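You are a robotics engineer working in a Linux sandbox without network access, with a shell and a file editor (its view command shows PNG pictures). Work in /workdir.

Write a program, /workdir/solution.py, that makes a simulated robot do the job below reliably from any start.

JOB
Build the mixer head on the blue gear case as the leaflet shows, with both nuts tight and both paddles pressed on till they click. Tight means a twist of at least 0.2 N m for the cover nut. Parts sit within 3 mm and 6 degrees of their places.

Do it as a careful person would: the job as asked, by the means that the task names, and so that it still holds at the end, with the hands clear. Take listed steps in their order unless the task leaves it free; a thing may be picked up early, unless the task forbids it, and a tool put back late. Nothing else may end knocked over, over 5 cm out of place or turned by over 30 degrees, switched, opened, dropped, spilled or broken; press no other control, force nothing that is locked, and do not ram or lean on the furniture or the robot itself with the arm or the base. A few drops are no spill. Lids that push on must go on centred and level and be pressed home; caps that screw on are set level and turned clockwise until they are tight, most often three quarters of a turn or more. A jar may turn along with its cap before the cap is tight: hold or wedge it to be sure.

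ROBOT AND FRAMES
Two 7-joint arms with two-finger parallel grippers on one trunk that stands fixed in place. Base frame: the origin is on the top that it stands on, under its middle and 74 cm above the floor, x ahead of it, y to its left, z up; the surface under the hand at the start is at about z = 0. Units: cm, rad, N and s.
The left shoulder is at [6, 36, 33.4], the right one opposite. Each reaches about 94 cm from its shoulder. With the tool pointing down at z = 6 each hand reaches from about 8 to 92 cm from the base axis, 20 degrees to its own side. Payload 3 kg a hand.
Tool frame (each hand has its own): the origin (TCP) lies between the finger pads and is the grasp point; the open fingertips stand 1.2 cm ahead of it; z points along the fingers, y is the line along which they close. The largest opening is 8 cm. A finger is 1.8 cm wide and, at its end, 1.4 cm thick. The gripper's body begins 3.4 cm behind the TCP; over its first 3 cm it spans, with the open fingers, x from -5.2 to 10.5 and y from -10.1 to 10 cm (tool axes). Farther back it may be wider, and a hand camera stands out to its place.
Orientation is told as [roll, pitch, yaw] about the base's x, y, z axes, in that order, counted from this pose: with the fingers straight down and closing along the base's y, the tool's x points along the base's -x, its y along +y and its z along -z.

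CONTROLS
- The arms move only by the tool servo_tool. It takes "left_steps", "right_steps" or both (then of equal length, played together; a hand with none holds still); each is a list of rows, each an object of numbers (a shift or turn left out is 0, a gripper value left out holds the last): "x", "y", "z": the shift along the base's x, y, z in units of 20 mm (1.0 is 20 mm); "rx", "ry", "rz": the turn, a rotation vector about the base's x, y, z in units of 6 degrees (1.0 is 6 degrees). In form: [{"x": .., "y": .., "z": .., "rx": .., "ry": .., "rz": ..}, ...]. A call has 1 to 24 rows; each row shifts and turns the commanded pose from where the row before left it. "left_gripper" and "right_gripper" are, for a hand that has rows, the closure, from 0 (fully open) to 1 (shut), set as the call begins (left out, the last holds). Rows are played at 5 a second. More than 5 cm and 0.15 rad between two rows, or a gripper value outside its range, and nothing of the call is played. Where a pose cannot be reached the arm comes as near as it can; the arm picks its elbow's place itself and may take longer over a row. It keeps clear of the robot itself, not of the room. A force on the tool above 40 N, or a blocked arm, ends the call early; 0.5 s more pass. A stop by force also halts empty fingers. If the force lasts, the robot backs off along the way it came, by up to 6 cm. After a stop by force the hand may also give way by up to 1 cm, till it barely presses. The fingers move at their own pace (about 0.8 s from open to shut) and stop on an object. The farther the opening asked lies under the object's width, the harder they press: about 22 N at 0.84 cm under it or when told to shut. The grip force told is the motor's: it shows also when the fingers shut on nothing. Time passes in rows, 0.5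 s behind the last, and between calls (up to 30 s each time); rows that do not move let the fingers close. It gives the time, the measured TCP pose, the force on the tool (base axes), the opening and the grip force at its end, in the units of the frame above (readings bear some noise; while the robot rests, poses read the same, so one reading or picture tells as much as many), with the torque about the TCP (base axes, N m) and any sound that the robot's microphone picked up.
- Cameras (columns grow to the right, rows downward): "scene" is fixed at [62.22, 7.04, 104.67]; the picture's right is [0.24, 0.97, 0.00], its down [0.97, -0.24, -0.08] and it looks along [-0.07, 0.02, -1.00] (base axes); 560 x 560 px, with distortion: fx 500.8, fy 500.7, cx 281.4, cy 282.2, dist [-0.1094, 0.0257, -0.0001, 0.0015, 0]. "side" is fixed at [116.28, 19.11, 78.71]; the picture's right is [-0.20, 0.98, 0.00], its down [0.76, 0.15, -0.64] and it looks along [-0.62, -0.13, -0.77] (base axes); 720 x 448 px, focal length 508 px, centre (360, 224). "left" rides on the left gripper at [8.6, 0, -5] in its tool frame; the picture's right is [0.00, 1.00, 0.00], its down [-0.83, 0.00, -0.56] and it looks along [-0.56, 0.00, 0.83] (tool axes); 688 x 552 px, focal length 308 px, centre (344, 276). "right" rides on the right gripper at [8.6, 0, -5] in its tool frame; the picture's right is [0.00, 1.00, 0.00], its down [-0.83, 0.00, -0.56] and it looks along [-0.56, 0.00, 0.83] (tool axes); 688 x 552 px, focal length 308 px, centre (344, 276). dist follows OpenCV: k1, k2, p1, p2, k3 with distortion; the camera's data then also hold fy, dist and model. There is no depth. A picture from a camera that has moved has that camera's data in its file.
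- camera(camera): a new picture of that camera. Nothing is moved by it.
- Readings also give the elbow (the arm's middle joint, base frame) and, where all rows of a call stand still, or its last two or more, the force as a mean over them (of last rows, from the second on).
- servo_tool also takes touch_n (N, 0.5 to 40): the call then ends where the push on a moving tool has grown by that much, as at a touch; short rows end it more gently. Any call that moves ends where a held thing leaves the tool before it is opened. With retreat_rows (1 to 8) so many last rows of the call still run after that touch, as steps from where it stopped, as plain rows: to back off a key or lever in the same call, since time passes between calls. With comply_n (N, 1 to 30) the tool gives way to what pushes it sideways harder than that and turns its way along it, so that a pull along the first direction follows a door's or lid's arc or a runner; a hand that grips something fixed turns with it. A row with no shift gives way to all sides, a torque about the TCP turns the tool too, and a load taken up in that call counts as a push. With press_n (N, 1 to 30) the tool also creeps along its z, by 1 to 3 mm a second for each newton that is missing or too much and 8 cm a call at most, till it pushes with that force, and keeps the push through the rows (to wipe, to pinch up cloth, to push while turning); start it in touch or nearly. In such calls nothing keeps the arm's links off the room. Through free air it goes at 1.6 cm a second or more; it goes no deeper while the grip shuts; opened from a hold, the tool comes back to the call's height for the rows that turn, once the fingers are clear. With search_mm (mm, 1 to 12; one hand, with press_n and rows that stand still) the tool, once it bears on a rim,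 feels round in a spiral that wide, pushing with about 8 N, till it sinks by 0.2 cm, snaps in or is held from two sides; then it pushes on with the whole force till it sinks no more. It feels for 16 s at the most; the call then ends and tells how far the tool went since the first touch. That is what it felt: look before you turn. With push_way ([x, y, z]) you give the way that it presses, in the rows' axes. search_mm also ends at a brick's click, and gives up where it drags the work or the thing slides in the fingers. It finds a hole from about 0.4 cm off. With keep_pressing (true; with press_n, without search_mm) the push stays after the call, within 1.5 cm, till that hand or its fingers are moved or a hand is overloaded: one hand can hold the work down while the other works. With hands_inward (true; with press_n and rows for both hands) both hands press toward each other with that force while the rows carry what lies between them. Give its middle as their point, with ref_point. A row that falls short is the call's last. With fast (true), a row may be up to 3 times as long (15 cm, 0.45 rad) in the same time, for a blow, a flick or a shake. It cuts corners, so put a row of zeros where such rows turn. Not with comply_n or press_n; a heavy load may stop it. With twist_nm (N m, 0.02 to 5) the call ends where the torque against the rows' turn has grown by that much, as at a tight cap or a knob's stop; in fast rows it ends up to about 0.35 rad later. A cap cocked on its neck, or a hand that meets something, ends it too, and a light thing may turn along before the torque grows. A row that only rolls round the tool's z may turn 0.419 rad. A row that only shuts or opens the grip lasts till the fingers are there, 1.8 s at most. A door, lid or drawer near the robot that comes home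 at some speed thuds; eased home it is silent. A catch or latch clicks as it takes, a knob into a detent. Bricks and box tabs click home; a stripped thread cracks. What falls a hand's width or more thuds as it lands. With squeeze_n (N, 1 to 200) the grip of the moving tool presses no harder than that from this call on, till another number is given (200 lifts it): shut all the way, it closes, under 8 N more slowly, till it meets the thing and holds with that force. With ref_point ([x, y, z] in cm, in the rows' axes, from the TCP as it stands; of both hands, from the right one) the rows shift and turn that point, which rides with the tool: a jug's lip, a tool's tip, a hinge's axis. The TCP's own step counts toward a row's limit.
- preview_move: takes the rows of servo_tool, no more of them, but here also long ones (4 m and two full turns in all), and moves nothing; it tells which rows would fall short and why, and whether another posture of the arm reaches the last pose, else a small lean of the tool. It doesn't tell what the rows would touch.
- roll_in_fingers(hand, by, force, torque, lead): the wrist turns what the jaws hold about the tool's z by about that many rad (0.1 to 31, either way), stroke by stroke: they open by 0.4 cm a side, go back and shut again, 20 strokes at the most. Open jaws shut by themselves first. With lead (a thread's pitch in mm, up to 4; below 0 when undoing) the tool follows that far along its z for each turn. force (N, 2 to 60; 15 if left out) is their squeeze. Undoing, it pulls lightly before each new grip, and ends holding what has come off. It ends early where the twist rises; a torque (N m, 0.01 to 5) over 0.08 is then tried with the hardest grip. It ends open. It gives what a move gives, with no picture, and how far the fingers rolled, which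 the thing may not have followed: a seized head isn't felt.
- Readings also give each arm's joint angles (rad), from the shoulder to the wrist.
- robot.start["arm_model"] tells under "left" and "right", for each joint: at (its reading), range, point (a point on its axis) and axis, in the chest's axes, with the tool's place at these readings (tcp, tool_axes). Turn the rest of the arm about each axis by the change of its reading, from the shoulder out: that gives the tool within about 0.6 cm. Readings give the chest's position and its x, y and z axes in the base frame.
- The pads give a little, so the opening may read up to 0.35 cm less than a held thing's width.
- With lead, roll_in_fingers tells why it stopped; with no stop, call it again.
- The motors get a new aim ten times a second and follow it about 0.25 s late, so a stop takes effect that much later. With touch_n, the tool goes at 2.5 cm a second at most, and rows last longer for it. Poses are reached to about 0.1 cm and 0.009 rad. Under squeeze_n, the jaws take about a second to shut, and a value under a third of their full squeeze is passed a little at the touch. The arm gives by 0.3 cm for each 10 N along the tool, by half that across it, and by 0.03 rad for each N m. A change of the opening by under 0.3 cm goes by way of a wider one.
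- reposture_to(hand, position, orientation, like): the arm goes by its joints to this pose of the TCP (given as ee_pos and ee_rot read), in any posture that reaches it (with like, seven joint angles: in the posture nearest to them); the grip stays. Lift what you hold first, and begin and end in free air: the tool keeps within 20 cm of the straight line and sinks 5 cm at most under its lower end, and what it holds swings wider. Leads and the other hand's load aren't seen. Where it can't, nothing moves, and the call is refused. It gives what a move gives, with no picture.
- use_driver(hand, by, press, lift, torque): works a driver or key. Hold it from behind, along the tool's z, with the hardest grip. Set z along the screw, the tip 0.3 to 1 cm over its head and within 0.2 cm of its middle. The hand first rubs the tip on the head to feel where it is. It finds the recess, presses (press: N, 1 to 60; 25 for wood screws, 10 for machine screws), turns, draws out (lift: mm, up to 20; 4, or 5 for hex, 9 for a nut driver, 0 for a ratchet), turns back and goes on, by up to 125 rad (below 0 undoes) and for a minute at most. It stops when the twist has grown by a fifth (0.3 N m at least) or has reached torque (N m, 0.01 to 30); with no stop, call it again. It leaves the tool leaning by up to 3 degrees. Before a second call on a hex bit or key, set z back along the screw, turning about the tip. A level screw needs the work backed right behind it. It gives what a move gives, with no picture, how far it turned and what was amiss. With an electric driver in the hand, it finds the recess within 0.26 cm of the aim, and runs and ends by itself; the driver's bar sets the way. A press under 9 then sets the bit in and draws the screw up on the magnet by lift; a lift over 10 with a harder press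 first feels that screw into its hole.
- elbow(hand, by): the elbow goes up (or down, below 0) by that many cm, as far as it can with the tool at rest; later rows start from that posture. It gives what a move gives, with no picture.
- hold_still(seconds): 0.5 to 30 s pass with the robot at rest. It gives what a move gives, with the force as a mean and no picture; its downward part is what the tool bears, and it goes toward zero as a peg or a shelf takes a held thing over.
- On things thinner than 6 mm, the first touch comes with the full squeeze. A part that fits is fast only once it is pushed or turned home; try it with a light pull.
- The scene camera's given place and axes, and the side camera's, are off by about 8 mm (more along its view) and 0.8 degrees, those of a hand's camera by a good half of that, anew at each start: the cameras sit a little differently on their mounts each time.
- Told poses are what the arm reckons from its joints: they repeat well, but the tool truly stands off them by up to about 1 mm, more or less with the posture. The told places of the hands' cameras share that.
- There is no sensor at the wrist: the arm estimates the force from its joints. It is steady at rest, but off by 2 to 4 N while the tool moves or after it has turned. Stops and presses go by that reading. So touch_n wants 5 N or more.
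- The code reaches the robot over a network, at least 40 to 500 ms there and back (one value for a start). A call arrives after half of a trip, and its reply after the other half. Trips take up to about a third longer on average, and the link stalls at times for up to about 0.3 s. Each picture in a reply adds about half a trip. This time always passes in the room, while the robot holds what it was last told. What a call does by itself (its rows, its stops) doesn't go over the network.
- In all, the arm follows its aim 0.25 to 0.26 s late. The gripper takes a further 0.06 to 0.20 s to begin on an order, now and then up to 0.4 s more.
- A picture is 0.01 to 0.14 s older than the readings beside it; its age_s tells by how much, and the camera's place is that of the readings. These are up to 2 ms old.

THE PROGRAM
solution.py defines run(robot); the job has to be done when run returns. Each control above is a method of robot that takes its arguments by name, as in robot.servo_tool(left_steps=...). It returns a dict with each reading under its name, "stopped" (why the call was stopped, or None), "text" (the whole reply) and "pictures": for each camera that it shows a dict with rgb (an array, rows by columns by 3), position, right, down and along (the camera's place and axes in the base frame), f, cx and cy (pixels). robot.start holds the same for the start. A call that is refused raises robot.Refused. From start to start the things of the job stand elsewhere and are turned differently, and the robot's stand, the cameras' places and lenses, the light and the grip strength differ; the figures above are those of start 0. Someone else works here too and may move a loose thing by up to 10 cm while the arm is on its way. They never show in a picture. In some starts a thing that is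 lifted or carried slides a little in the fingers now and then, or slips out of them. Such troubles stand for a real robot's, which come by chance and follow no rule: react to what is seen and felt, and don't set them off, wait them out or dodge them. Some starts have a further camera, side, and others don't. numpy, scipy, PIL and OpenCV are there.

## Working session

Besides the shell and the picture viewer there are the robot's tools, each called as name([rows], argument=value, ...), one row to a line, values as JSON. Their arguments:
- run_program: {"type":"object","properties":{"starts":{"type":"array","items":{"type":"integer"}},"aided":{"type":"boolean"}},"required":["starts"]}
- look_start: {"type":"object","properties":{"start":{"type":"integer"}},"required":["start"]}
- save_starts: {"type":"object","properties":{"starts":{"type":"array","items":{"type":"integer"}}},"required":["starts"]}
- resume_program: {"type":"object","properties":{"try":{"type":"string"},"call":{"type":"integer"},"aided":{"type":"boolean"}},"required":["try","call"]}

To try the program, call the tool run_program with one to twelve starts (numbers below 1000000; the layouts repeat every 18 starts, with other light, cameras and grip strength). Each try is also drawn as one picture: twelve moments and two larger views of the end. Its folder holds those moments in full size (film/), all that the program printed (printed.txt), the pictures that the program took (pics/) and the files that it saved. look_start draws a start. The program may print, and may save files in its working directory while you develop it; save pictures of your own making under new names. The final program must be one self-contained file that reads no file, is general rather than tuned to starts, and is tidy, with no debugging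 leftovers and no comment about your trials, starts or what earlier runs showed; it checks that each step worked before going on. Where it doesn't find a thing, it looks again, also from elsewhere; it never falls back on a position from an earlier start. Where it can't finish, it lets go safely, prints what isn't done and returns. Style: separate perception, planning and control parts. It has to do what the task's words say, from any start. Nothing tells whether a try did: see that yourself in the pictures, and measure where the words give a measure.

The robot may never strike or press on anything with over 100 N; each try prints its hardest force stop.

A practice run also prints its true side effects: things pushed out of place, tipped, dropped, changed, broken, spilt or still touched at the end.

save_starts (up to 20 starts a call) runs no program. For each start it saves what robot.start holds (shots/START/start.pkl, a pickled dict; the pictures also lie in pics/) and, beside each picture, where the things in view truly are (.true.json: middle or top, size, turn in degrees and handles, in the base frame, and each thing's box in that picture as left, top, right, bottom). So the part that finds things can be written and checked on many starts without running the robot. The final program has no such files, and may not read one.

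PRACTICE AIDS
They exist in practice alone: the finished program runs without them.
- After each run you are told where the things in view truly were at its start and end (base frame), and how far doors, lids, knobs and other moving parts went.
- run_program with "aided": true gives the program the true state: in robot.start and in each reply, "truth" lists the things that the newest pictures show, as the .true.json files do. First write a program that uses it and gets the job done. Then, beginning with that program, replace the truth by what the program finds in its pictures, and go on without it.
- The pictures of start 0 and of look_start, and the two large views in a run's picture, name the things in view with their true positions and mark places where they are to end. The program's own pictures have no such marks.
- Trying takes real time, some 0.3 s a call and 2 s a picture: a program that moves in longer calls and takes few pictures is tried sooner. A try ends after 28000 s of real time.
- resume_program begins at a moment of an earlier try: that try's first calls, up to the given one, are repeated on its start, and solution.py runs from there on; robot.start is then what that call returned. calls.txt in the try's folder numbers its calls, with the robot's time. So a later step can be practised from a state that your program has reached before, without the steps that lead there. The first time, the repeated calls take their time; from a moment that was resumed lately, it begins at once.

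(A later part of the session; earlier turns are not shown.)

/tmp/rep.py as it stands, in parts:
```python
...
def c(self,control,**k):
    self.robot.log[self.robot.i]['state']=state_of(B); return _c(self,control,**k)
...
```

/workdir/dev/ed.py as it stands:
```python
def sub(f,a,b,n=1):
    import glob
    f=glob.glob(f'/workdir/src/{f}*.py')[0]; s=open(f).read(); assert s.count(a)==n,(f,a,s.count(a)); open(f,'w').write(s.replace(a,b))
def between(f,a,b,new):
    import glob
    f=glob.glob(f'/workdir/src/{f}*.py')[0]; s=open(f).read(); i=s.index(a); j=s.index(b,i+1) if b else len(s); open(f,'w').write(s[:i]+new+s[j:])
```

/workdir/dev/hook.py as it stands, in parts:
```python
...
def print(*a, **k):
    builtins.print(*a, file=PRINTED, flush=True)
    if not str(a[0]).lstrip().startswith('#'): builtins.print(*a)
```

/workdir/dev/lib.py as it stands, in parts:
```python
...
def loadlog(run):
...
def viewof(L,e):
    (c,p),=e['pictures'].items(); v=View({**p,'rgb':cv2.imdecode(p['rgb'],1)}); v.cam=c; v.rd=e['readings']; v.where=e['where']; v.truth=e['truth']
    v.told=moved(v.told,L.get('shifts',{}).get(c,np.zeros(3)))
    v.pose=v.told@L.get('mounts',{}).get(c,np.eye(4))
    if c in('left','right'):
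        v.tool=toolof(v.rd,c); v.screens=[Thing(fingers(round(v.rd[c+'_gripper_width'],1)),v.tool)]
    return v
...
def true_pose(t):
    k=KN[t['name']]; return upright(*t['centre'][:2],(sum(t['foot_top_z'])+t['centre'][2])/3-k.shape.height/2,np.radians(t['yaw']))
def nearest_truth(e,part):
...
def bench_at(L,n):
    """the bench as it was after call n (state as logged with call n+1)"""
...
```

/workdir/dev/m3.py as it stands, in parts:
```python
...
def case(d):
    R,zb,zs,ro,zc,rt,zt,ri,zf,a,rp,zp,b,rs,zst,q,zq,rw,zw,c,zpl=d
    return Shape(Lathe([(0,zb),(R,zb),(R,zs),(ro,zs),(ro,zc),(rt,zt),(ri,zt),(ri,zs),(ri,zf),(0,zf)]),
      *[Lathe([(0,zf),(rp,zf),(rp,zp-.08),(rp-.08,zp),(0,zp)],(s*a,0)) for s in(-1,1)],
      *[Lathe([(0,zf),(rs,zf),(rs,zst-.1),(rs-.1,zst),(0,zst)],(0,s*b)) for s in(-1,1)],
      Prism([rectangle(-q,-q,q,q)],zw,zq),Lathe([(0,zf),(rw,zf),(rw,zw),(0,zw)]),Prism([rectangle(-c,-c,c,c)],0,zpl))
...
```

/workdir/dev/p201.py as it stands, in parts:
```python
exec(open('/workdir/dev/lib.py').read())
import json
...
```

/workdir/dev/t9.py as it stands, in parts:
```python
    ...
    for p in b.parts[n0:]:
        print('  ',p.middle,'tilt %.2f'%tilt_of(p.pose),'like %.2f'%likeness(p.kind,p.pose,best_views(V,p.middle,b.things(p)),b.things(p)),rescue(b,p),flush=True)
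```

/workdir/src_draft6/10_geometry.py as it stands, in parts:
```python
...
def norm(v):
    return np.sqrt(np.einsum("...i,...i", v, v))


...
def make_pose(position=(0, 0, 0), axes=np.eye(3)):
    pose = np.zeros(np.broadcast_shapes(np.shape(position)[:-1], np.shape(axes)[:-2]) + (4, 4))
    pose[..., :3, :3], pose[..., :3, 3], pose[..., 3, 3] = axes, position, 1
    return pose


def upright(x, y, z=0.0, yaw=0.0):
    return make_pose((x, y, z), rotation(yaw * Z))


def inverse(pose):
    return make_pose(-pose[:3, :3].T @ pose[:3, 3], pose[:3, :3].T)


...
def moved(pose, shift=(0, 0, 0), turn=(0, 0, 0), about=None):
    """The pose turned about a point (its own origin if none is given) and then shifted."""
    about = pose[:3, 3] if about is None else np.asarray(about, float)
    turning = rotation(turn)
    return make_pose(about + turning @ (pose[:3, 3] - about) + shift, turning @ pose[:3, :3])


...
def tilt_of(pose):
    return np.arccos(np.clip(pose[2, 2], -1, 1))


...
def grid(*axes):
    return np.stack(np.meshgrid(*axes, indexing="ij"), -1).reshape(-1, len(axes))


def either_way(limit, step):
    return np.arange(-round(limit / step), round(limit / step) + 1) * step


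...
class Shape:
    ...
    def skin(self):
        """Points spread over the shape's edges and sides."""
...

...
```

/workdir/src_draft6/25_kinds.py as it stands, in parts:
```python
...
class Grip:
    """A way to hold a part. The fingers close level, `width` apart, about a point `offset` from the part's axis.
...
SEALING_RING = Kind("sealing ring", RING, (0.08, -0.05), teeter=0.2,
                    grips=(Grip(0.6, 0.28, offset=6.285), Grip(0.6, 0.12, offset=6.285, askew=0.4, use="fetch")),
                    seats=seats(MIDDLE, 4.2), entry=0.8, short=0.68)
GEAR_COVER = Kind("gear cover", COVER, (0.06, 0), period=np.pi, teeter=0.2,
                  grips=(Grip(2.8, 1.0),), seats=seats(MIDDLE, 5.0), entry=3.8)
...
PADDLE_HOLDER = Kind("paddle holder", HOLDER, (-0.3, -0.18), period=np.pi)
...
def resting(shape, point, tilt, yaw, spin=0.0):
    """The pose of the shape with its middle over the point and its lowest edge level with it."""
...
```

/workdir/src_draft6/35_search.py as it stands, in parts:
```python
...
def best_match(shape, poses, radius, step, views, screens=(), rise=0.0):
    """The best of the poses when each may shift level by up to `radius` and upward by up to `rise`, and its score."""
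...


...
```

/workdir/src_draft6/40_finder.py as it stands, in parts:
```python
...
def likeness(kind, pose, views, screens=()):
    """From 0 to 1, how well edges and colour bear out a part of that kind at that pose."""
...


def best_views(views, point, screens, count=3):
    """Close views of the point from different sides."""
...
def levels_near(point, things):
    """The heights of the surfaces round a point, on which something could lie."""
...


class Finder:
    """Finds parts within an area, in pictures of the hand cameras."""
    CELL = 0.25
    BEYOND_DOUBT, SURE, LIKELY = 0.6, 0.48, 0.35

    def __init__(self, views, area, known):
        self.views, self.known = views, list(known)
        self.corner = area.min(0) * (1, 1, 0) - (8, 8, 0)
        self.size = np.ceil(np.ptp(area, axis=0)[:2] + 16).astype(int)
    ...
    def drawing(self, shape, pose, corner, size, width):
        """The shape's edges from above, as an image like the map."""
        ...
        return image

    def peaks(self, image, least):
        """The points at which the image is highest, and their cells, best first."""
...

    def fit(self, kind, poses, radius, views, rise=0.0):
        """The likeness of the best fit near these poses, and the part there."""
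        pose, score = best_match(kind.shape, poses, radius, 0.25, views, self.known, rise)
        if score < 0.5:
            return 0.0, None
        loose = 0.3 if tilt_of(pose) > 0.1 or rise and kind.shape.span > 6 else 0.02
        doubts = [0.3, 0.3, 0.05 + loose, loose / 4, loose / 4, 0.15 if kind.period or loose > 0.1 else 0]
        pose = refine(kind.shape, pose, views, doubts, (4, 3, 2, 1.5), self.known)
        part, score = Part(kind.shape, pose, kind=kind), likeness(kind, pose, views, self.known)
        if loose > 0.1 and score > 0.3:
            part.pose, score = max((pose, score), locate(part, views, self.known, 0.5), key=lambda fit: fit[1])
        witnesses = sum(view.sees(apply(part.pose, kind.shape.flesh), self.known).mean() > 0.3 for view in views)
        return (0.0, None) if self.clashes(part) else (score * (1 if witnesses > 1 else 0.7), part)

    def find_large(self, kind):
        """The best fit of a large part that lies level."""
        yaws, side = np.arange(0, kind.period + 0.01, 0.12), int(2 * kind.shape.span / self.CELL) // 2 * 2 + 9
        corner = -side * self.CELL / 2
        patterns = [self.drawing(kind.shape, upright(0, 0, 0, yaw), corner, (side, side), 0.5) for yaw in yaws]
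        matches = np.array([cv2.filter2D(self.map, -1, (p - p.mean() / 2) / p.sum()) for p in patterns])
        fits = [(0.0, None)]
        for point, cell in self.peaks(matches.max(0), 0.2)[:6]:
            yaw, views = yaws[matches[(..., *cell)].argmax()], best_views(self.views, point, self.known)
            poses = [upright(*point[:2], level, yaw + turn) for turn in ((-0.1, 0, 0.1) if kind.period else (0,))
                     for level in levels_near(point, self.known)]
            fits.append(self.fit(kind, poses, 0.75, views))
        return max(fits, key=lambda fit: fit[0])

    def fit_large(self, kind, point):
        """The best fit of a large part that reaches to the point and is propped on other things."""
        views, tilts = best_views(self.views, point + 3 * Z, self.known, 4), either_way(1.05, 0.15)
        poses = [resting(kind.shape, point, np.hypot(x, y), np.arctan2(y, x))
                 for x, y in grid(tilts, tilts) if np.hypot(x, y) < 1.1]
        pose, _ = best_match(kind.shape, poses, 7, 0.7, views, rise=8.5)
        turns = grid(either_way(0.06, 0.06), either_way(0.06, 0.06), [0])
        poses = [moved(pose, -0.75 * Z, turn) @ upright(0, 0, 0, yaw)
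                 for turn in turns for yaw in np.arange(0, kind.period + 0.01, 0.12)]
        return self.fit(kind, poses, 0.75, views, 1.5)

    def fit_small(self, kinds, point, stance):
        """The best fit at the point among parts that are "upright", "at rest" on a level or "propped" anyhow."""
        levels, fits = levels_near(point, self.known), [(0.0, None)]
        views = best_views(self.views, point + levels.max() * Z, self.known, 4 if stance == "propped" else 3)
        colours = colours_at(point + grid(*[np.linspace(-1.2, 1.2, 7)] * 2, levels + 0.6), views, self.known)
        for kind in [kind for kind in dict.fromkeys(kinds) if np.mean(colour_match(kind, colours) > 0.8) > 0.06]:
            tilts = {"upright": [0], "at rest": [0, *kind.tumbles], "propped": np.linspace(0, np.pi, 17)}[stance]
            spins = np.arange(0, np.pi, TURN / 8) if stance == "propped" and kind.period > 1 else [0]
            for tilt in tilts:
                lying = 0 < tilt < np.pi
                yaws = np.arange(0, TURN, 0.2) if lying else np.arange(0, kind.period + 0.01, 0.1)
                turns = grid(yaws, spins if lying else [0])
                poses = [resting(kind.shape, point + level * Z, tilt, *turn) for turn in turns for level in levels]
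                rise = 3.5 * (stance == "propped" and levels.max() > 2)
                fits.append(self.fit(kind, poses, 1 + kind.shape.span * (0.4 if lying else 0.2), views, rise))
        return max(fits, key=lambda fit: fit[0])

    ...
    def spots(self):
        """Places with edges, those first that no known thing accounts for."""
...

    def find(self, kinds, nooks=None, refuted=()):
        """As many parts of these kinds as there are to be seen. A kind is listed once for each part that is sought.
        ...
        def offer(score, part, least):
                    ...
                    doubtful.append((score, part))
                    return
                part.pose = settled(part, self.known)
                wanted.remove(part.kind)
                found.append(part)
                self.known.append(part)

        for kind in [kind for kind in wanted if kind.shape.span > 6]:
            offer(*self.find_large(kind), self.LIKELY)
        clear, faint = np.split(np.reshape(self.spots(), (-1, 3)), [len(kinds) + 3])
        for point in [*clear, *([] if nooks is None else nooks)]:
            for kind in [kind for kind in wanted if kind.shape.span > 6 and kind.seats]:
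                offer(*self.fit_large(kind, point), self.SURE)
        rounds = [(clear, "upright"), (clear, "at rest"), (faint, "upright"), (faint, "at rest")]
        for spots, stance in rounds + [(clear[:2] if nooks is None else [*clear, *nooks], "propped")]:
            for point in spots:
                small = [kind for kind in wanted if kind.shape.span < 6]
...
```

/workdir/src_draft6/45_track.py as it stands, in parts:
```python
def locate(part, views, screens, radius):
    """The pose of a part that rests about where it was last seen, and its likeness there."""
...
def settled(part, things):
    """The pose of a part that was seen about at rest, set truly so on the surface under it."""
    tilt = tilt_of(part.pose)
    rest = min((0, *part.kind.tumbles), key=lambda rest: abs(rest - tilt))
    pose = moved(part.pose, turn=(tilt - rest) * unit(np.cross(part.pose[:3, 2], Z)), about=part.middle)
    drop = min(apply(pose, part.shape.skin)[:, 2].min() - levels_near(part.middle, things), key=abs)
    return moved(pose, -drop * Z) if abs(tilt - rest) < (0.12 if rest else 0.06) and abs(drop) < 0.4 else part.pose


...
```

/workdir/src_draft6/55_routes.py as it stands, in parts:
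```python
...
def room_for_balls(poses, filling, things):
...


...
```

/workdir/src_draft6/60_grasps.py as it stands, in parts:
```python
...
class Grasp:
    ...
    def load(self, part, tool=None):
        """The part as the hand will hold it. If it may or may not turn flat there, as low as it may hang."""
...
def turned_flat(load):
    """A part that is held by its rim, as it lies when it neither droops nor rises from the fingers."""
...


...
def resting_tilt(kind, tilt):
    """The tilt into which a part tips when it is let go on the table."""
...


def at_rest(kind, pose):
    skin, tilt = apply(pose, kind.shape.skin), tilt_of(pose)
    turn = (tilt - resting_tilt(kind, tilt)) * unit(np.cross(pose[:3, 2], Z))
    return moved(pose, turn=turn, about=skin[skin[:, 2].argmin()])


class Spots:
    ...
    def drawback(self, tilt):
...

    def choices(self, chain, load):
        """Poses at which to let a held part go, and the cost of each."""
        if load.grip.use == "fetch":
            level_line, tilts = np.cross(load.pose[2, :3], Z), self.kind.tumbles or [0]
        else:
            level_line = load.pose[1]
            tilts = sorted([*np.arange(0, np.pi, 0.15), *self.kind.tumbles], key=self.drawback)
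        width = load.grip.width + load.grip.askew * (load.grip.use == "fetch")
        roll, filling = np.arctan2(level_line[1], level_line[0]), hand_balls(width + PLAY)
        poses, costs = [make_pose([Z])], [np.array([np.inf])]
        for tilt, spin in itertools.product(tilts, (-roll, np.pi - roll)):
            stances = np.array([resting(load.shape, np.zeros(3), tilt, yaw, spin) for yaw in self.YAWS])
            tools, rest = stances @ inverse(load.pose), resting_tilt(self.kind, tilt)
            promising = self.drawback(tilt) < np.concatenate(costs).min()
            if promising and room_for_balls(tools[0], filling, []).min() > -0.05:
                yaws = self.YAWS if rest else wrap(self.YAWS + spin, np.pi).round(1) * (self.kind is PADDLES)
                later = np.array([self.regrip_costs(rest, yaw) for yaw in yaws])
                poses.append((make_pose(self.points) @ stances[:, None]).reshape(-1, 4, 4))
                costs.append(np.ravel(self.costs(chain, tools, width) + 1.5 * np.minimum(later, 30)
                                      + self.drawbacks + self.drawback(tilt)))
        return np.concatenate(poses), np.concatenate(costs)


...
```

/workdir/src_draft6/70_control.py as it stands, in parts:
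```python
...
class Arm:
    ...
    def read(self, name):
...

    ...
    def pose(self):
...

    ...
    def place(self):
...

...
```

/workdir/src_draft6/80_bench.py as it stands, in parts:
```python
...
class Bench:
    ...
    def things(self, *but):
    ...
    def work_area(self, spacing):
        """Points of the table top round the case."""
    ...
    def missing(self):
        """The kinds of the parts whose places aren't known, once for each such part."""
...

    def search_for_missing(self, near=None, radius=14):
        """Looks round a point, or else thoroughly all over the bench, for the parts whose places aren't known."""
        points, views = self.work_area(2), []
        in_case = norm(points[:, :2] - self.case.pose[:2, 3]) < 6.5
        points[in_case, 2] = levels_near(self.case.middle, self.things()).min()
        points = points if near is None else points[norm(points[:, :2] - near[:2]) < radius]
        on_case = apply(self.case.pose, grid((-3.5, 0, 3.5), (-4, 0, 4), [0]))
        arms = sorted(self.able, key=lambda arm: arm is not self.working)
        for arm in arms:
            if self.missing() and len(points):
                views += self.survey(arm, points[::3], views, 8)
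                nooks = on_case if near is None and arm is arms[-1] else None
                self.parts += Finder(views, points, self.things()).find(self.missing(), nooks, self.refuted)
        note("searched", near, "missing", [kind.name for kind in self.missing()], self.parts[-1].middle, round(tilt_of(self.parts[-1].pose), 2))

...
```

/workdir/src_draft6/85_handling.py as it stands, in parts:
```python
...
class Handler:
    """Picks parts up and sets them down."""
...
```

```bash
cd /workdir; cat > /tmp/e.py <<'EOF'
exec(open('/workdir/dev/ed.py').read())
sub('25','Grip(0.6, 0.28, offset=6.285)','Grip(0.6, 0.31, offset=6.285)')
sub('25','entry=0.8, short=0.68','entry=0.8, short=0.72')
between('40','    def find_large(self, kind):','    def fit_small(','''    def find_large(self, kind):
        """The best fit of a large part that lies level, or nearly so."""
        yaws, side = np.arange(0, kind.period + 0.01, 0.12), int(2 * kind.shape.span / self.CELL) // 2 * 2 + 9
        corner = -side * self.CELL / 2
        patterns = [self.drawing(kind.shape, upright(0, 0, 0, yaw), corner, (side, side), 0.5) for yaw in yaws]
        matches = np.array([cv2.filter2D(self.map, -1, (p - p.mean() / 2) / p.sum()) for p in patterns])
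        fits = [(0.0, None)]
        for point, cell in self.peaks(matches.max(0), 0.2)[:6]:
            yaw, views = yaws[matches[(..., *cell)].argmax()], best_views(self.views, point, self.known)
            poses = [upright(*point[:2], level, yaw + turn) for turn in ((-0.1, 0, 0.1) if kind.period else (0,))
                     for level in levels_near(point, self.known)]
            fits.append(self.fit(kind, poses, 0.75, views))
        score, part = best_of(fits)
        if part is None:
            return score, part
        tilted_score, tilted = self.fit_tilted(kind, part.pose, best_views(self.views, part.middle, self.known))
        return best_of([(score, part), (tilted_score - 0.04, tilted)])

    def fit_tilted(self, kind, pose, views):
        """The best fit of a large part that lies about so, turned anyhow round its own axis."""
        turns = grid(either_way(0.06, 0.06), either_way(0.06, 0.06), [0])
        poses = [moved(pose, -0.75 * Z, turn) @ upright(0, 0, 0, yaw)
                 for turn in turns for yaw in np.arange(0, kind.period + 0.01, 0.12)]
        return self.fit(kind, poses, 0.75, views, 1.5)

    def fit_large(self, kind, point):
        """The best fit of a large part that reaches to the point and is propped on other things."""
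        views, tilts = best_views(self.views, point + 3 * Z, self.known, 4), either_way(1.05, 0.15)
        poses = [resting(kind.shape, point, np.hypot(x, y), np.arctan2(y, x))
                 for x, y in grid(tilts, tilts) if np.hypot(x, y) < 1.1]
        return self.fit_tilted(kind, best_match(kind.shape, poses, 7, 0.7, views, rise=8.5)[0], views)

''')
sub('40','max((pose, score), locate(part, views, self.known, 0.5), key=lambda fit: fit[1])','max((pose, score), locate(part, views, self.known, 0.5), key=lambda fit: fit[1])')
sub('40','return max(fits, key=lambda fit: fit[0])','return best_of(fits)')
sub('40','class Finder:','''def best_of(fits):
    return max(fits, key=lambda fit: fit[0])


class Finder:''')
sub('45','''    return moved(pose, -drop * Z) if abs(tilt - rest) < (0.12 if rest else 0.06) and abs(drop) < 0.4 else part.pose''','''    doubt = 0.12 if rest else min(0.06, 0.25 / part.shape.span)
    return moved(pose, -drop * Z) if abs(tilt - rest) < doubt and abs(drop) < 0.4 else part.pose''')
EOF
python3 /tmp/e.py; cat > dev/t20.py <<'EOF'
exec(open('/workdir/dev/lib.py').read())
# every search of a run, done again
for run in sys.argv[1:]:
    L=loadlog(run); log=L['log']
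    ends=[int(l.split()[0][1:]) for l in open(f'/workdir/runs/{run}/notes.txt') if ' searched ' in l]
    for n in ends:
        a=n
        while 'search_for_missing' in log[a-1]['where']: a-=1
        V=[viewof(L,e) for e in log[a:n] if e['pictures']]
        if not V: continue
        b=bench_at(L,a+1)
        miss=b.missing()
        pts=b.work_area(2); inc=norm(pts[:,:2]-b.case.pose[:2,3])<6.5; pts[inc,2]=levels_near(b.case.middle,b.things()).min()
        T=[t for v in V for t in v.truth or [] if t['name']==miss[0].name][-1:]
        if not T: continue
        pts=pts[norm(pts[:,:2]-T[0]['centre'][:2])<14]
        t=time.time(); F=Finder(V,pts,b.things()).find(miss)
        for p in F[:1]: print(run,n,p.kind.name,p.middle,'tilt %.3f'%tilt_of(p.pose),'true',T[0]['centre'],np.radians(T[0]['tilt']).round(3),T[0]['foot_top_z'],'like %.2f'%likeness(p.kind,p.pose,best_views(V,p.middle,b.things()),b.things()),'%.0fs'%(time.time()-t),flush=True)
        if not F: print(run,n,'NONE',T)
EOF
nproc; ls -d runs/036*; for r in runs/036*; do python3 dev/t20.py $(basename $r) > /tmp/t20_$(basename $r).txt 2>&1 & done; wait; cat /tmp/t20_*.txt
```

```text
2
runs/036_start120
runs/036_start121
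runs/036_start124
runs/036_start126
runs/036_start131
runs/036_start132
runs/036_start133
runs/036_start135
036_start120 170 sun gear [38.29  6.64  1.44] tilt 1.930 true [38.3, 6.7, 1.4] 1.902 [-1.2, 4.0] like 0.48 5s
036_start120 252 NONE [{'name': 'planet gear', 'centre': [23.9, -14.8, 2.8], 'size': [3.5, 3.5, 5.5], 'yaw': -81.0, 'tilt': 0, 'foot_top_z': [0.0, 5.5]}]
036_start120 315 sealing ring [49.16 -4.76  1.2 ] tilt 0.000 true [49.2, -5.4, 3.4] 0.489 [-1.2, 8.0] like 0.43 6s
036_start120 331 sealing ring [49.11 -4.76  1.11] tilt 0.114 true [49.2, -5.4, 3.4] 0.489 [-1.2, 8.0] like 0.43 6s
036_start120 373 sealing ring [49.3   1.6   4.89] tilt 0.290 true [49.3, 1.5, 4.9] 0.297 [1.8, 8.0] like 0.62 56s
036_start120 382 NONE [{'name': 'sealing ring', 'centre': [49.3, 1.5, 4.9], 'size': [13.2, 13.2, 0.8], 'yaw': -34.0, 'tilt': 17, 'foot_top_z': [1.8, 8.0]}]
036_start120 443 gear cover [35.53  0.52  1.12] tilt 0.000 true [35.6, 0.5, 1.1] 0.0 [0.0, 2.2] like 0.66 11s
036_start120 467 gear cover [ 42.28 -14.18   1.12] tilt 0.000 true [42.3, -14.2, 1.1] 0.0 [0.0, 2.2] like 0.66 12s
036_start121 228 sealing ring [42.63 10.1   3.36] tilt 0.468 true [42.7, 10.1, 3.3] 0.471 [-1.2, 7.9] like 0.68 25s
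036_start121 252 sealing ring [20.78 -0.92  0.4 ] tilt 0.000 true [20.8, -0.9, 0.4] 0.0 [0.0, 0.8] like 0.61 2s
036_start121 270 sealing ring [18.83  8.13  0.4 ] tilt 0.000 true [18.9, 8.1, 0.4] 0.0 [0.0, 0.8] like 0.64 2s
036_start121 296 sealing ring [34.5   2.44  1.2 ] tilt 0.000 true [33.1, 2.6, 4.9] 0.768 [-0.8, 10.5] like 0.29 6s
036_start121 360 gear cover [ 41.81 -12.63   1.12] tilt 0.000 true [41.9, -12.6, 1.1] 0.0 [0.0, 2.2] like 0.69 18s
036_start121 387 gear cover [48.97 -6.93  3.71] tilt 0.441 true [49.0, -6.9, 3.7] 0.436 [-1.0, 8.5] like 0.61 84s
036_start124 212 sealing ring [56.09  5.24  4.27] tilt 0.570 true [56.0, 5.2, 4.2] 0.559 [-0.6, 9.0] like 0.65 64s
036_start124 310 sealing ring [ 70.92 -12.92   1.2 ] tilt 0.000 true [60.7, -1.8, 3.9] 0.576 [-0.7, 8.6] like 0.36 4s
036_start124 319 sealing ring [60.26 -0.9   2.87] tilt 0.196 true [60.7, -1.8, 3.9] 0.576 [-0.7, 8.6] like 0.49 4s
036_start124 384 gear cover [44.39 -8.71  1.55] tilt 0.073 true [44.3, -8.7, 1.6] 0.07 [-0.2, 3.3] like 0.70 25s
036_start124 414 gear cover [44.33 -8.76  1.51] tilt 0.074 true [44.3, -8.7, 1.6] 0.07 [-0.2, 3.3] like 0.64 24s
036_start124 434 gear cover [44.34 -8.77  1.52] tilt 0.071 true [44.3, -8.7, 1.6] 0.07 [-0.2, 3.3] like 0.65 22s
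036_start124 457 gear cover [44.35 -8.77  1.53] tilt 0.071 true [44.3, -8.7, 1.6] 0.07 [-0.2, 3.3] like 0.64 16s
036_start124 482 gear cover [44.4  -8.69  1.55] tilt 0.076 true [44.3, -8.7, 1.6] 0.07 [-0.2, 3.3] like 0.68 16s
036_start124 511 gear cover [63.75 11.25  3.71] tilt 0.430 true [63.7, 11.2, 3.7] 0.419 [-0.8, 8.3] like 0.61 36s
036_start126 216 sealing ring [55.   -0.08  4.19] tilt 0.489 true [55.0, 0.0, 4.1] 0.489 [-0.6, 8.8] like 0.66 33s
036_start126 260 sealing ring [56.67 -5.93  3.4 ] tilt 0.000 true [56.6, -6.2, 4.2] 0.541 [-0.4, 8.8] like 0.25 7s
036_start126 381 gear cover [42.41  2.05  1.12] tilt 0.000 true [42.4, 2.1, 1.1] 0.0 [0.0, 2.2] like 0.73 17s
036_start126 408 gear cover [ 61.12 -15.33   1.6 ] tilt 0.068 true [61.2, -15.2, 1.5] 0.07 [-0.1, 3.2] like 0.75 26s
036_start126 422 shaft seal [ 52.51 -18.1    0.45] tilt 0.000 true [52.5, -18.0, 0.5] 0.0 [0.0, 0.9] like 0.86 1s
036_start126 442 gear cover [ 61.1  -15.32   1.58] tilt 0.066 true [61.2, -15.2, 1.5] 0.07 [-0.1, 3.2] like 0.67 24s
036_start126 463 gear cover [ 61.13 -15.31   1.57] tilt 0.066 true [61.2, -15.2, 1.5] 0.07 [-0.1, 3.2] like 0.70 26s
036_start126 481 gear cover [ 61.14 -15.31   1.56] tilt 0.071 true [61.2, -15.2, 1.5] 0.07 [-0.1, 3.2] like 0.65 21s
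036_start126 505 gear cover [ 61.14 -15.34   1.58] tilt 0.071 true [61.2, -15.2, 1.5] 0.07 [-0.1, 3.2] like 0.63 17s
036_start126 526 gear cover [ 61.11 -15.34   1.56] tilt 0.060 true [61.2, -15.2, 1.5] 0.07 [-0.1, 3.2] like 0.70 16s
036_start126 552 gear cover [48.5   7.59  2.23] tilt 0.154 true [48.5, 7.6, 2.1] 0.157 [-0.1, 4.3] like 0.68 13s
036_start131 244 sealing ring [46.36 -5.65  3.46] tilt 0.485 true [46.3, -5.7, 3.4] 0.489 [-1.2, 8.0] like 0.69 34s
036_start131 284 sealing ring [62.32  3.08  1.2 ] tilt 0.000 true [50.1, 3.9, 4.1] 0.489 [-0.4, 8.6] like 0.36 5s
036_start131 293 sealing ring [63.08  2.9   1.2 ] tilt 0.000 true [50.1, 3.9, 4.1] 0.489 [-0.4, 8.6] like 0.37 2s
036_start131 354 gear cover [ 40.74 -14.69   1.12] tilt 0.000 true [40.7, -14.7, 1.1] 0.0 [0.0, 2.2] like 0.75 16s
036_start131 371 shaft seal [ 47.97 -22.32   0.45] tilt 0.000 true [47.9, -22.4, 0.5] 3.142 [0.0, 0.9] like 0.84 1s
036_start131 389 NONE [{'name': 'cover nut', 'centre': [65.1, -16.0, 0.9], 'size': [2.3, 2.3, 1.8], 'yaw': 92.0, 'tilt': 0, 'foot_top_z': [0.0, 1.8]}]
036_start131 415 gear cover [ 40.28 -10.16   1.57] tilt 0.065 true [40.0, -10.2, 1.6] 0.07 [0.0, 3.2] like 0.66 24s
036_start131 447 gear cover [ 40.05 -10.1    1.63] tilt 0.073 true [40.0, -10.2, 1.6] 0.07 [0.0, 3.2] like 0.75 23s
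036_start131 472 gear cover [ 40.31 -10.14   1.59] tilt 0.071 true [40.0, -10.2, 1.6] 0.07 [0.0, 3.2] like 0.73 22s
036_start131 487 gear cover [ 40.36 -10.19   1.63] tilt 0.072 true [40.0, -10.2, 1.6] 0.07 [0.0, 3.2] like 0.70 21s
036_start132 217 sealing ring [45.68 -4.21  4.23] tilt 0.480 true [45.6, -4.2, 4.2] 0.489 [-0.4, 8.8] like 0.63 35s
036_start132 264 sealing ring [51.83 -5.54  4.16] tilt 0.478 true [51.8, -5.5, 4.2] 0.471 [-0.5, 8.8] like 0.67 37s
036_start132 329 gear cover [63.24  0.16  1.5 ] tilt 0.065 true [63.2, 0.2, 1.5] 0.07 [0.0, 3.0] like 0.72 23s
036_start132 339 gear cover [63.19  0.18  1.53] tilt 0.065 true [63.2, 0.2, 1.5] 0.07 [0.0, 3.0] like 0.72 23s
036_start132 353 gear cover [63.19  0.19  1.52] tilt 0.063 true [63.2, 0.2, 1.5] 0.07 [0.0, 3.0] like 0.72 21s
036_start132 365 gear cover [63.19  0.17  1.54] tilt 0.061 true [63.2, 0.2, 1.5] 0.07 [0.0, 3.0] like 0.71 13s
036_start132 380 gear cover [63.18  0.2   1.5 ] tilt 0.063 true [63.2, 0.2, 1.5] 0.07 [0.0, 3.0] like 0.72 16s
036_start132 406 gear cover [ 52.22 -15.65   1.53] tilt 0.064 true [52.2, -15.6, 1.5] 0.07 [0.0, 3.1] like 0.72 18s
036_start132 420 gear cover [ 52.2  -15.64   1.54] tilt 0.063 true [52.2, -15.6, 1.5] 0.07 [0.0, 3.1] like 0.68 13s
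036_start132 435 gear cover [ 52.2  -15.63   1.5 ] tilt 0.061 true [52.2, -15.6, 1.5] 0.07 [0.0, 3.1] like 0.69 8s
036_start133 227 sealing ring [50.97 -3.03  5.03] tilt 0.784 true [50.8, -3.0, 5.0] 0.785 [-1.3, 11.3] like 0.61 34s
036_start133 272 sealing ring [49.77  2.93  4.95] tilt 0.273 true [49.6, 2.9, 4.9] 0.279 [2.1, 7.8] like 0.58 39s
036_start133 333 gear cover [40.38 -7.79  1.69] tilt 0.089 true [40.3, -7.9, 1.6] 0.087 [-0.2, 3.4] like 0.60 23s
036_start133 347 gear cover [40.37 -7.86  1.65] tilt 0.082 true [40.3, -7.9, 1.6] 0.087 [-0.2, 3.4] like 0.64 22s
036_start133 362 gear cover [40.38 -7.87  1.65] tilt 0.079 true [40.3, -7.9, 1.6] 0.087 [-0.2, 3.4] like 0.64 21s
036_start133 392 gear cover [44.04 12.66  3.59] tilt 0.400 true [43.8, 12.6, 3.5] 0.401 [-0.9, 8.0] like 0.59 45s
036_start135 104 bronze bush [28.08 -9.4   0.76] tilt 0.000 true [28.0, -9.3, 0.8] 0.0 [0.0, 1.5] like 0.78 1s
036_start135 230 sealing ring [49.84  3.83  4.77] tilt 0.420 true [49.9, 3.9, 4.7] 0.419 [1.5, 8.0] like 0.75 25s
036_start135 253 sealing ring [67.85  4.37  1.2 ] tilt 0.000 true [52.6, 1.2, 4.9] 0.297 [1.8, 7.9] like 0.42 3s
036_start135 292 sealing ring [51.43  8.95  3.48] tilt 0.501 true [51.4, 9.0, 3.5] 0.506 [-1.0, 8.0] like 0.73 24s
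036_start135 356 gear cover [51.39 20.06  5.13] tilt 0.900 true [50.6, 11.4, 5.2] 0.541 [0.6, 9.8] like 0.47 46s
036_start135 405 gear cover [57.76 -8.6   3.65] tilt 0.408 true [57.8, -8.5, 3.6] 0.401 [-0.2, 7.4] like 0.77 97s
036_start135 425 gear cover [57.74 -8.57  3.61] tilt 0.409 true [57.8, -8.5, 3.6] 0.401 [-0.2, 7.4] like 0.79 29s
```

```bash
cd /workdir; cat > dev/t21.py <<'EOF'
exec(open('/workdir/dev/lib.py').read())
# scores of the level fit of large parts: initial survey, and searches
for run in sys.argv[1:]:
    L=loadlog(run); log=L['log']
    n0=max(i for i,e in enumerate(log) if 'get_to_know' in e['where'])
    V=[viewof(L,e) for e in log[:n0+1] if e['pictures'] and list(e['pictures'])[0] in('left','right') and 'get_to_know' in e['where']]
    b=bench_at(L,n0+2); parts=b.parts; b.parts=[]
    F=Finder(V,b.work_area(2),b.things()); o=[]
    for k in (PADDLE_HOLDER,SEALING_RING,GEAR_COVER):
        t=time.time(); s,p=F.find_large(k); F.known.append(p); q=[x for x in parts if x.kind is k][0]
        o.append('%s %.2f tilt %.3f d %.2f %.0fs'%(k.name,s,tilt_of(p.pose),norm(p.middle-q.middle),time.time()-t))
    print(run,'initial',*o,flush=True)
    ends=[int(l.split()[0][1:]) for l in open(f'/workdir/runs/{run}/notes.txt') if ' searched ' in l]
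    for n in ends:
        a=n
        while 'search_for_missing' in log[a-1]['where']: a-=1
        V=[viewof(L,e) for e in log[a:n] if e['pictures']]
        if not V: continue
        b=bench_at(L,a+1)
        miss=b.missing()
        if miss[0] is not SEALING_RING: continue
        pts=b.work_area(2); inc=norm(pts[:,:2]-b.case.pose[:2,3])<6.5; pts[inc,2]=levels_near(b.case.middle,b.things()).min()
        T=[t for v in V for t in v.truth or [] if t['name']==miss[0].name][-1:]
        if not T: continue
        pts=pts[norm(pts[:,:2]-T[0]['centre'][:2])<14]
        s,p=Finder(V,pts,b.things()).find_large(miss[0])
        print(run,n,len(V),'%.2f'%s,p and p.middle,p and 'tilt %.3f'%tilt_of(p.pose),'true',T[0]['centre'],np.radians(T[0]['tilt']).round(3),flush=True)
EOF
(python3 dev/t21.py 036_start120 036_start121 036_start124 036_start126 > /tmp/a.txt 2>&1 & python3 dev/t21.py 036_start131 036_start132 036_start133 036_start135 > /tmp/b.txt 2>&1; wait); cat /tmp/a.txt /tmp/b.txt
```

```text
036_start120 initial paddle holder 0.69 tilt 0.001 d 0.02 2s sealing ring 0.71 tilt 0.004 d 0.01 1s gear cover 0.76 tilt 0.001 d 0.01 5s
036_start120 315 3 0.43 [49.16 -4.76  1.18] tilt 0.000 true [49.2, -5.4, 3.4] 0.489
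036_start120 331 4 0.39 [49.11 -4.76  1.11] tilt 0.114 true [49.2, -5.4, 3.4] 0.489
036_start120 373 3 0.00 None None true [49.3, 1.5, 4.9] 0.297
036_start120 382 2 0.00 None None true [49.3, 1.5, 4.9] 0.297
036_start121 initial paddle holder 0.66 tilt 0.001 d 0.01 2s sealing ring 0.64 tilt 0.002 d 0.01 1s gear cover 0.66 tilt 0.002 d 0.01 4s
036_start121 228 3 0.00 None None true [42.7, 10.1, 3.3] 0.471
036_start121 252 3 0.61 [20.78 -0.92  0.42] tilt 0.000 true [20.8, -0.9, 0.4] 0.0
036_start121 270 4 0.64 [18.83  8.13  0.4 ] tilt 0.001 true [18.9, 8.1, 0.4] 0.0
036_start121 296 4 0.35 [34.5   2.44  1.2 ] tilt 0.000 true [33.1, 2.6, 4.9] 0.768
036_start124 initial paddle holder 0.60 tilt 0.001 d 0.04 2s sealing ring 0.65 tilt 0.001 d 0.01 1s gear cover 0.70 tilt 0.003 d 0.03 4s
036_start124 212 4 0.00 None None true [56.0, 5.2, 4.2] 0.559
036_start124 310 4 0.38 [ 70.92 -12.92   1.18] tilt 0.000 true [60.7, -1.8, 3.9] 0.576
036_start124 319 2 0.45 [60.26 -0.9   2.87] tilt 0.196 true [60.7, -1.8, 3.9] 0.576
036_start126 initial paddle holder 0.69 tilt 0.001 d 0.03 2s sealing ring 0.66 tilt 0.003 d 0.05 1s gear cover 0.75 tilt 0.001 d 0.02 4s
036_start126 216 5 0.00 None None true [55.0, 0.0, 4.1] 0.489
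036_start126 260 4 0.40 [56.67 -5.93  3.38] tilt 0.000 true [56.6, -6.2, 4.2] 0.541
036_start131 initial paddle holder 0.53 tilt 0.002 d 0.01 2s sealing ring 0.69 tilt 0.002 d 0.07 1s gear cover 0.55 tilt 0.001 d 0.12 4s
036_start131 244 4 0.00 None None true [46.3, -5.7, 3.4] 0.489
036_start131 284 3 0.36 [62.32  3.08  1.19] tilt 0.000 true [50.1, 3.9, 4.1] 0.489
036_start131 293 2 0.37 [63.08  2.9   1.19] tilt 0.000 true [50.1, 3.9, 4.1] 0.489
036_start132 initial paddle holder 0.64 tilt 0.001 d 0.07 2s sealing ring 0.62 tilt 0.001 d 0.04 1s gear cover 0.69 tilt 0.002 d 0.03 4s
036_start132 217 4 0.00 None None true [45.6, -4.2, 4.2] 0.489
036_start132 264 4 0.00 None None true [51.8, -5.5, 4.2] 0.471
036_start133 initial paddle holder 0.62 tilt 0.001 d 0.01 2s sealing ring 0.62 tilt 0.000 d 0.01 1s gear cover 0.62 tilt 0.002 d 0.15 4s
036_start133 227 5 0.00 None None true [50.8, -3.0, 5.0] 0.785
036_start133 272 5 0.00 None None true [49.6, 2.9, 4.9] 0.279
036_start135 initial paddle holder 0.65 tilt 0.002 d 0.01 2s sealing ring 0.67 tilt 0.001 d 0.09 1s gear cover 0.71 tilt 0.001 d 0.02 4s
036_start135 230 4 0.00 None None true [49.9, 3.9, 4.7] 0.419
036_start135 253 3 0.42 [67.85  4.37  1.2 ] tilt 0.001 true [52.6, 1.2, 4.9] 0.297
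036_start135 292 3 0.00 None None true [51.4, 9.0, 3.5] 0.506
```

```bash
cd /workdir; grep -n "def moved" -A12 src/10*; sed -n 1,75p src/55*; grep -n "def finger_balls" -B3 -A22 src/*.py
```

```text
55:def moved(pose, shift=(0, 0, 0), turn=(0, 0, 0), about=None):
56-    """The pose turned about a point (its own origin if none is given) and then shifted."""
57-    about = pose[:3, 3] if about is None else np.asarray(about, float)
58-    turning = rotation(turn)
59-    return make_pose(about + turning @ (pose[:3, 3] - about) + shift, turning @ pose[:3, :3])
60-
61-
62-def difference(start, end):
63-    """The shift and the rotation vector that lead from one pose to the other."""
64-    return end[:3, 3] - start[:3, 3], rotation_vector(end[:3, :3] @ start[:3, :3].T)
65-
66-
67-def yaw_of(pose):


AMPLE_ROOM = 3.0
ARM_BERTH = 1.0
LOAD_BERTH = 0.95       # room for a carried part to slide in


def room_beside(centres, radii, things):
    """How far each ball stays from the things, as far as that matters."""
    radii = np.broadcast_to(radii, centres.shape[:-1])
    room = np.full(radii.shape, AMPLE_ROOM)
    squares = np.einsum("...i,...i", centres, centres)
    for thing in things:
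        middle, span = thing.middle, thing.shape.span + thing.berth + AMPLE_ROOM
        near = squares - 2 * centres @ middle + middle @ middle < (span + radii) ** 2
        if near.any():
            room[near] = np.minimum(room[near], thing.distance(centres[near]) - radii[near] - thing.berth)
    return room


def room_for(centres, radii, things):
    """How far each ball stays from the things and from the table."""
    return np.minimum(room_beside(centres, radii, things), centres[..., 2] - radii)


def room_for_balls(poses, filling, things):
    return room_for(apply(poses, filling[:, :3]), filling[:, 3], things)


def hand_balls(opening, load=None):
    """Balls that fill the hand and what it holds."""
    held = [] if load is None else [np.insert(apply(load.pose, load.shape.skin), 3, LOAD_BERTH, 1)]
    return np.vstack([finger_balls(opening), HAND_BALLS, *held])


def effort(steps):
    """A length for steps between places that counts turning too."""
    return norm(steps * (1, 1, 1, 20, 20, 12))


def resampled(corners, count):
    lengths = np.concatenate([[0], np.cumsum(effort(np.diff(corners, axis=0)) + 1e-9)])
    return np.column_stack([np.interp(np.linspace(0, lengths[-1], count), lengths, column) for column in corners.T])


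def usual_postures(chain, places):
    """The postures at these places with the elbow up, and whether the arm reaches them."""
    bearings = chain.bearing(places)
    starts = np.zeros((len(places), 6))
    starts[:, :3] = chain.shoulder + 50 * heading(bearings) - 8 * Z
    starts[:, 5] = bearings + chain.middle_yaw
    guesses = np.tile([0, 0, 0, 2.3, 0, 0.85, chain.limits[:, 6].mean()], (len(places), 1))
    guesses[:, 0] = bearings * np.sign(chain.axes[0, 2])
    postures, reached = chain.follow(guesses, tool_pose(np.linspace(starts, places, 8, axis=1)))
    return postures[:, -1], reached


def awkwardness(chain, places, filling, things):
    """A cost for how cramped and strained hand and arm are at each place; infinite where they can't be there."""
    centres, radii = apply(tool_pose(places), filling[:, :3]), filling[:, 3]
    beside = room_beside(centres, radii, things)
    room = np.minimum(beside, centres[..., 2] - radii)
    costs = 6 * np.mean(np.maximum(0, 1.5 - beside[:, radii < 1]) ** 2, 1)
    costs += np.maximum(0, 2.5 - room[:, radii >= 1].min(1)) ** 2
    costs += np.maximum(0, 23 - norm((places[:, :3] - chain.shoulder * (1, -1, 1))[:, :2]))
    costs[np.any(room < np.minimum(0.2 * radii, 0.4), 1)] = np.inf
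    free = np.isfinite(costs)
    if free.any():
        postures, reached = usual_postures(chain, places[free])
        for_arm = room_for(chain.link_centres(postures), chain.balls[:, 3] + ARM_BERTH, things).min(1)
        leeway = np.minimum(postures - chain.limits[0], chain.limits[1] - postures) / (1, 1, 1, 0.5, 1, 1, 2)
        strain = np.sum(np.maximum(0, 0.3 - leeway) ** 2, 1) * 60 + np.maximum(0, 1.1 - postures[:, 3]) ** 2 * 25
        costs[free] += np.where(reached & (for_arm > 0), strain + np.maximum(0, 1.5 - for_arm) ** 2, np.inf)
    return costs

src/20_models.py-72-    return grid(xs, ys, zs, [radius])
src/20_models.py-73-
src/20_models.py-74-
src/20_models.py:75:def finger_balls(opening):
src/20_models.py-76-    """Balls (x, y, z, radius in the tool frame) that fill both fingers."""
src/20_models.py-77-    finger = np.vstack([balls(0.15, (-0.8, 0.8), (1.35,), (1.07,)),
src/20_models.py-78-                        balls(0.35, (-0.6, 0, 0.6), (0.35, 1.1), (0.85, 0.3, -0.3, -0.9)),
src/20_models.py-79-                        balls(0.6, (-0.4, 0.4), (0.6, 1.4), (-1.5,)), balls(0.7, (-0.4, 0.4), (0.7, 1.9), (-2.2, -3))])
src/20_models.py-80-    finger[:, 1] += opening / 2
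src/20_models.py-81-    return np.vstack([finger, finger * (1, -1, 1, 1)])
src/20_models.py-82-
src/20_models.py-83-
src/20_models.py-84-HAND_BALLS = np.vstack([
src/20_models.py-85-    balls(1.3, (-1.1, 0, 1.1), np.linspace(-9, 9, 15), (-4.6,)), balls(2.9, (0,), np.linspace(-7.5, 7.5, 7), (-8,)),
src/20_models.py-86-    balls(1.3, (-4.1,), (-0.6, 0.6), (-5.9, -7.6)), balls(2.3, (9.2,), (0,), (-6.7,)),
src/20_models.py-87-    balls(1.3, (4, 6.3), (0,), (-8.7,)), balls(3.0, (0,), (6,), (-13.5,)),
src/20_models.py-88-    balls(4.7, (0,), (0,), (-14, -17.5, -21, -25))])
src/20_models.py-89-
src/20_models.py-90-
src/20_models.py-91-@lru_cache
src/20_models.py-92-def fingers(opening):
src/20_models.py-93-    """Both fingers as a shape in the tool frame."""
src/20_models.py-94-    side = np.array([(0, 1.15), (1.5, 1.15), (1.6, -0.8), (2.7, -2.2), (2.7, -4.5), (0, -4.5)]) + (opening / 2, 0)
src/20_models.py-95-    return Shape(*[Prism([side * (sign, 1)], -0.95, 0.95, np.column_stack([Y, Z, X])) for sign in (1, -1)])
src/20_models.py-96-
src/20_models.py-97-
```

```bash
cd /workdir; cat > /tmp/e.py <<'EOF'
exec(open('/workdir/dev/ed.py').read())
sub('40','offer(*self.find_large(kind), self.LIKELY)','offer(*self.find_large(kind), self.SURE if kind.seats else self.LIKELY)')
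sub('60','''    return moved(pose, turn=turn, about=skin[skin[:, 2].argmin()])''','''    return moved(pose, -skin[:, 2].min() * Z, turn, skin[skin[:, 2].argmin()])''')
sub('60','''            tools, rest = stances @ inverse(load.pose), resting_tilt(self.kind, tilt)
            promising = self.drawback(tilt) < np.concatenate(costs).min()
            if promising and room_for_balls(tools[0], filling, []).min() > -0.05:
''','''            hand_under_foot = max(0, -room_for_balls(stances[0] @ inverse(load.pose), filling, []).min())
            promising = self.drawback(tilt) < np.concatenate(costs).min()
            if promising and hand_under_foot < (0.6 if load.grip.offset else 0.05):
                stances = make_pose(hand_under_foot * Z) @ stances
                tools, rest = stances @ inverse(load.pose), resting_tilt(self.kind, tilt)
''')
EOF
python3 /tmp/e.py; cat > /tmp/t.py <<'EOF'
exec(open('/workdir/dev/lib.py').read())
for run,n in (('036_start126',270),('036_start124',222),('036_start135',240)):
    L=loadlog(run); b=bench_at(L,n-1); arm=[a for a in b.arms if a.load][0]; arm.load.grip=SEALING_RING.grips[1]
    H=Handler(b); sp=H.spots(arm.load,arm.place[:3]); P,c=sp.choices(arm.chain,turned_flat(arm.load)); print(run,c.min(),P[c.argmin()][:3,3],at_rest(SEALING_RING,P[c.argmin()])[:3,3])
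EOF
python3 /tmp/t.py; (python3 dev/t7.py 0 1 2 3 4 5 6 7 8 > /tmp/a.txt & python3 dev/t7.py 9 10 11 12 13 14 15 16 17 > /tmp/b.txt; wait); cat /tmp/a.txt /tmp/b.txt | cut -c1-330
```

```text
036_start126 2.1093795298001163 [62.99 17.94  0.06] [62.99 17.94  0.  ]
036_start124 2.085231493853419 [ 52.03 -17.98   0.28] [ 52.03 -17.98   0.  ]
036_start135 2.2321979080547525 [31.03  1.99  0.06] [31.03  1.99  0.  ]
0 15s l3.6 l2.9 l0.4 l0.5 l0.9 l3.4 l2.2 l1.3 l5.4 l4.9 l8.6 l0.0 r0.7
1 43s r4.6 r4.7 [gear [85. 10.] l lean 20 c4.2 tilt 0.00 to [69. -6.]] l0.9 l0.9 r2.0 r3.5 l2.8 r2.2 r2.3 [seal [11. 12.] r lean 20 c3.5 tilt 0.00 to [29.  2.]] r4.4 [seal [ 2. -8.] r lean -30 c9.2 tilt 0.15 to [25. -6.]] l5.1 r0.7 r1.1
2 31s r5.8 [bush [ 20. -24.] r lean 40 c4.1 tilt 0.00 to [ 25. -18.]] l3.7 l0.5 l0.1 [gear [ 8. -7.] l lean 35 c4.0 tilt 0.00 to [21. -6.]] l0.2 [ring [ 8. 21.] l lean 35 c5.5 tilt 0.00 to [21. -2.]] l3.3 l2.2 l2.1 l3.0 r5.1 r8.0 r0.0 r0.0
3 54s l4.2 l4.2 [gear [11. 10.] l lean -20 c2.8 tilt 0.00 to [22. 11.]] r1.1 r0.1 r0.6 r3.3 [paddle [ 57. -28.] r lean 15 c32.5 tilt 1.73 to [ 34. -30.]] r3.3 r1.9 r2.1 l6.5 r9.5 r0.0 [paddle [ 34. -33.] r lean -25 c5.4 tilt 0.00 to [ 34. -33.]] l1.4
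4 44s l3.6 l3.9 [gear [81.  3.] l lean 15 c2.0 tilt 0.00 to [75. -2.]] r1.4 l0.9 [gear [93. 18.] l lean -40 c8.5 tilt 0.00 to [67. 14.]] l0.2 [ring [ 84. -27.] r lean 10 c7.9 tilt 0.00 to [ 83. -10.]] r3.7 l2.9 l1.5 l3.7 l5.0 r5.2 r0.0 [paddle [16. 11.] r lean -20 c3.6 tilt 0.00 to [35.  6.]] r0.0
5 32s l3.5 l3.7 l0.7 l0.1 [gear [ 8. -5.] l lean 40 c5.2 tilt 0.00 to [26. -2.]] l0.2 r4.0 r2.8 r1.5 l2.3 l4.8 r5.7 r0.0 [paddle [86.  5.] l lean 35 c6.0 tilt 0.00 to [66.  6.]] l0.0
6 25s l3.5 l2.8 l1.8 l0.5 l0.9 r6.9 l2.9 r2.1 r3.6 r5.3 l5.5 l0.0 [paddle [  8. -17.] r lean 35 c8.1 tilt 0.00 to [ 29. -10.]] r0.0
7 19s r3.5 r3.1 r2.2 r0.2 r0.4 r3.3 l3.2 l2.4 r6.1 r4.4 r5.9 r0.0 r0.7
8 71s r3.5 r3.2 [gear [  7. -11.] l lean 35 c4.7 tilt 0.00 to [ 25. -14.]] l0.4 l0.1 r1.2 r5.2 r2.5 r1.5 r1.8 r4.4 [seal [82.  3.] l lean -20 c7.5 tilt 0.00 to [57.  6.]] l4.4 l0.7 [paddle [66. -4.] l lean -10 c29.2 tilt 1.73 to [61. -1.]] [paddle [61.  2.] l lean -20 c6.0 tilt 0.00 to [61. -2.]] l0.0
9 23s l3.5 l3.9 r1.1 r0.1 r0.8 r3.3 r2.8 r2.2 r2.1 r6.4 l9.1 l0.7 [paddle [86. 22.] l lean -15 c3.4 tilt 0.00 to [67. 10.]] l0.0
10 74s r3.8 r3.1 r0.4 r0.2 [gear [ 12. -12.] l lean -20 c3.6 tilt 0.00 to [28. -6.]] l0.2 r4.0 r2.9 l2.2 [nut [84. 16.] l lean 15 c2.7 tilt 0.00 to [76.  6.]] l1.6 r5.3 r5.1 [paddle [ 48. -10.] r lean 0 c30.4 tilt 1.73 to [ 46. -15.]] [paddle [ 48. -18.] r lean -20 c4.3 tilt 0.00 to [ 48. -18.]] r0.0 [paddle [ 84. -12.] r lean -
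11 37s r3.9 [bush [ 8. -9.] r lean -20 c3.7 tilt 0.00 to [ 46. -14.]] r2.8 l1.1 l0.1 [gear [ 9. -3.] l lean 40 c5.3 tilt 0.00 to [30. -2.]] l0.2 r4.0 l3.4 r3.6 [nut [ 83. -12.] r lean -10 c2.4 tilt 0.00 to [74.  2.]] r2.4 r4.4 r7.5 r0.0 l5.5
12 29s r3.5 [bush [14. -0.] r lean -20 c2.6 tilt 0.00 to [27. -2.]] r3.4 r0.4 r0.1 l0.9 l3.3 l3.1 l2.3 r3.2 r4.4 [seal [ 90. -11.] r lean 40 c7.9 tilt 0.00 to [ 63. -14.]] r4.4 r0.7 [paddle [90. 10.] l lean -40 c11.2 tilt 0.00 to [ 67. -10.]] l0.7
13 25s r4.9 r5.0 l2.6 l0.4 l0.6 r7.2 r2.7 r1.6 r4.3 r4.7 [seal [42. 16.] r lean 20 c6.2 tilt 0.00 to [25.  6.]] r4.4 r0.0 [paddle [83.  8.] l lean -10 c3.4 tilt 0.00 to [61.  6.]] l0.0
14 42s l5.2 [bush [ 4. -9.] r lean -25 c5.5 tilt 0.00 to [ 29. -14.]] l3.6 r2.6 r0.5 l0.9 r4.0 r2.7 r1.5 l2.7 l4.5 l4.6 [paddle [ 68. -14.] l lean -20 c5.2 tilt 0.00 to [ 61. -10.]] l0.5 [paddle [83. -4.] r lean 20 c3.7 tilt 0.00 to [61. -2.]] r0.0
15 46s l3.5 [bush [ 10. -12.] l lean -20 c3.4 tilt 0.00 to [21. -6.]] l2.8 [gear [ 11. -21.] r lean 45 c5.7 tilt 0.00 to [ 25. -10.]] l1.1 r0.8 [gear [ 8. -4.] r lean 40 c4.9 tilt 0.00 to [21. -6.]] l0.9 [ring [ 7. 21.] l lean 40 c5.4 tilt 0.00 to [21.  2.]] l3.5 l2.2 r5.2 [nut [82. -6.] r lean 15 c2.7 tilt 0.00 to [57. -2.]] r1
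16 26s r3.7 r5.1 r0.4 r0.1 l0.9 l3.3 r3.4 r2.5 r6.5 r7.5 [seal [ 85. -23.] r lean -10 c2.3 tilt 0.00 to [ 64. -14.]] r4.4 l1.8 [paddle [85.  8.] l lean 25 c4.2 tilt 0.00 to [76.  2.]] l0.5
17 31s l4.0 l3.7 [gear [88.  6.] l lean 35 c5.9 tilt 0.00 to [79. 14.]] l0.7 l0.6 r1.4 [ring [87. -8.] r lean -20 c3.3 tilt 0.00 to [79. -2.]] r3.4 r2.2 r1.8 l2.2 r7.1 [seal [15.  6.] l lean -20 c3.7 tilt 0.00 to [31. -2.]] l4.4 l0.0 r0.7
```

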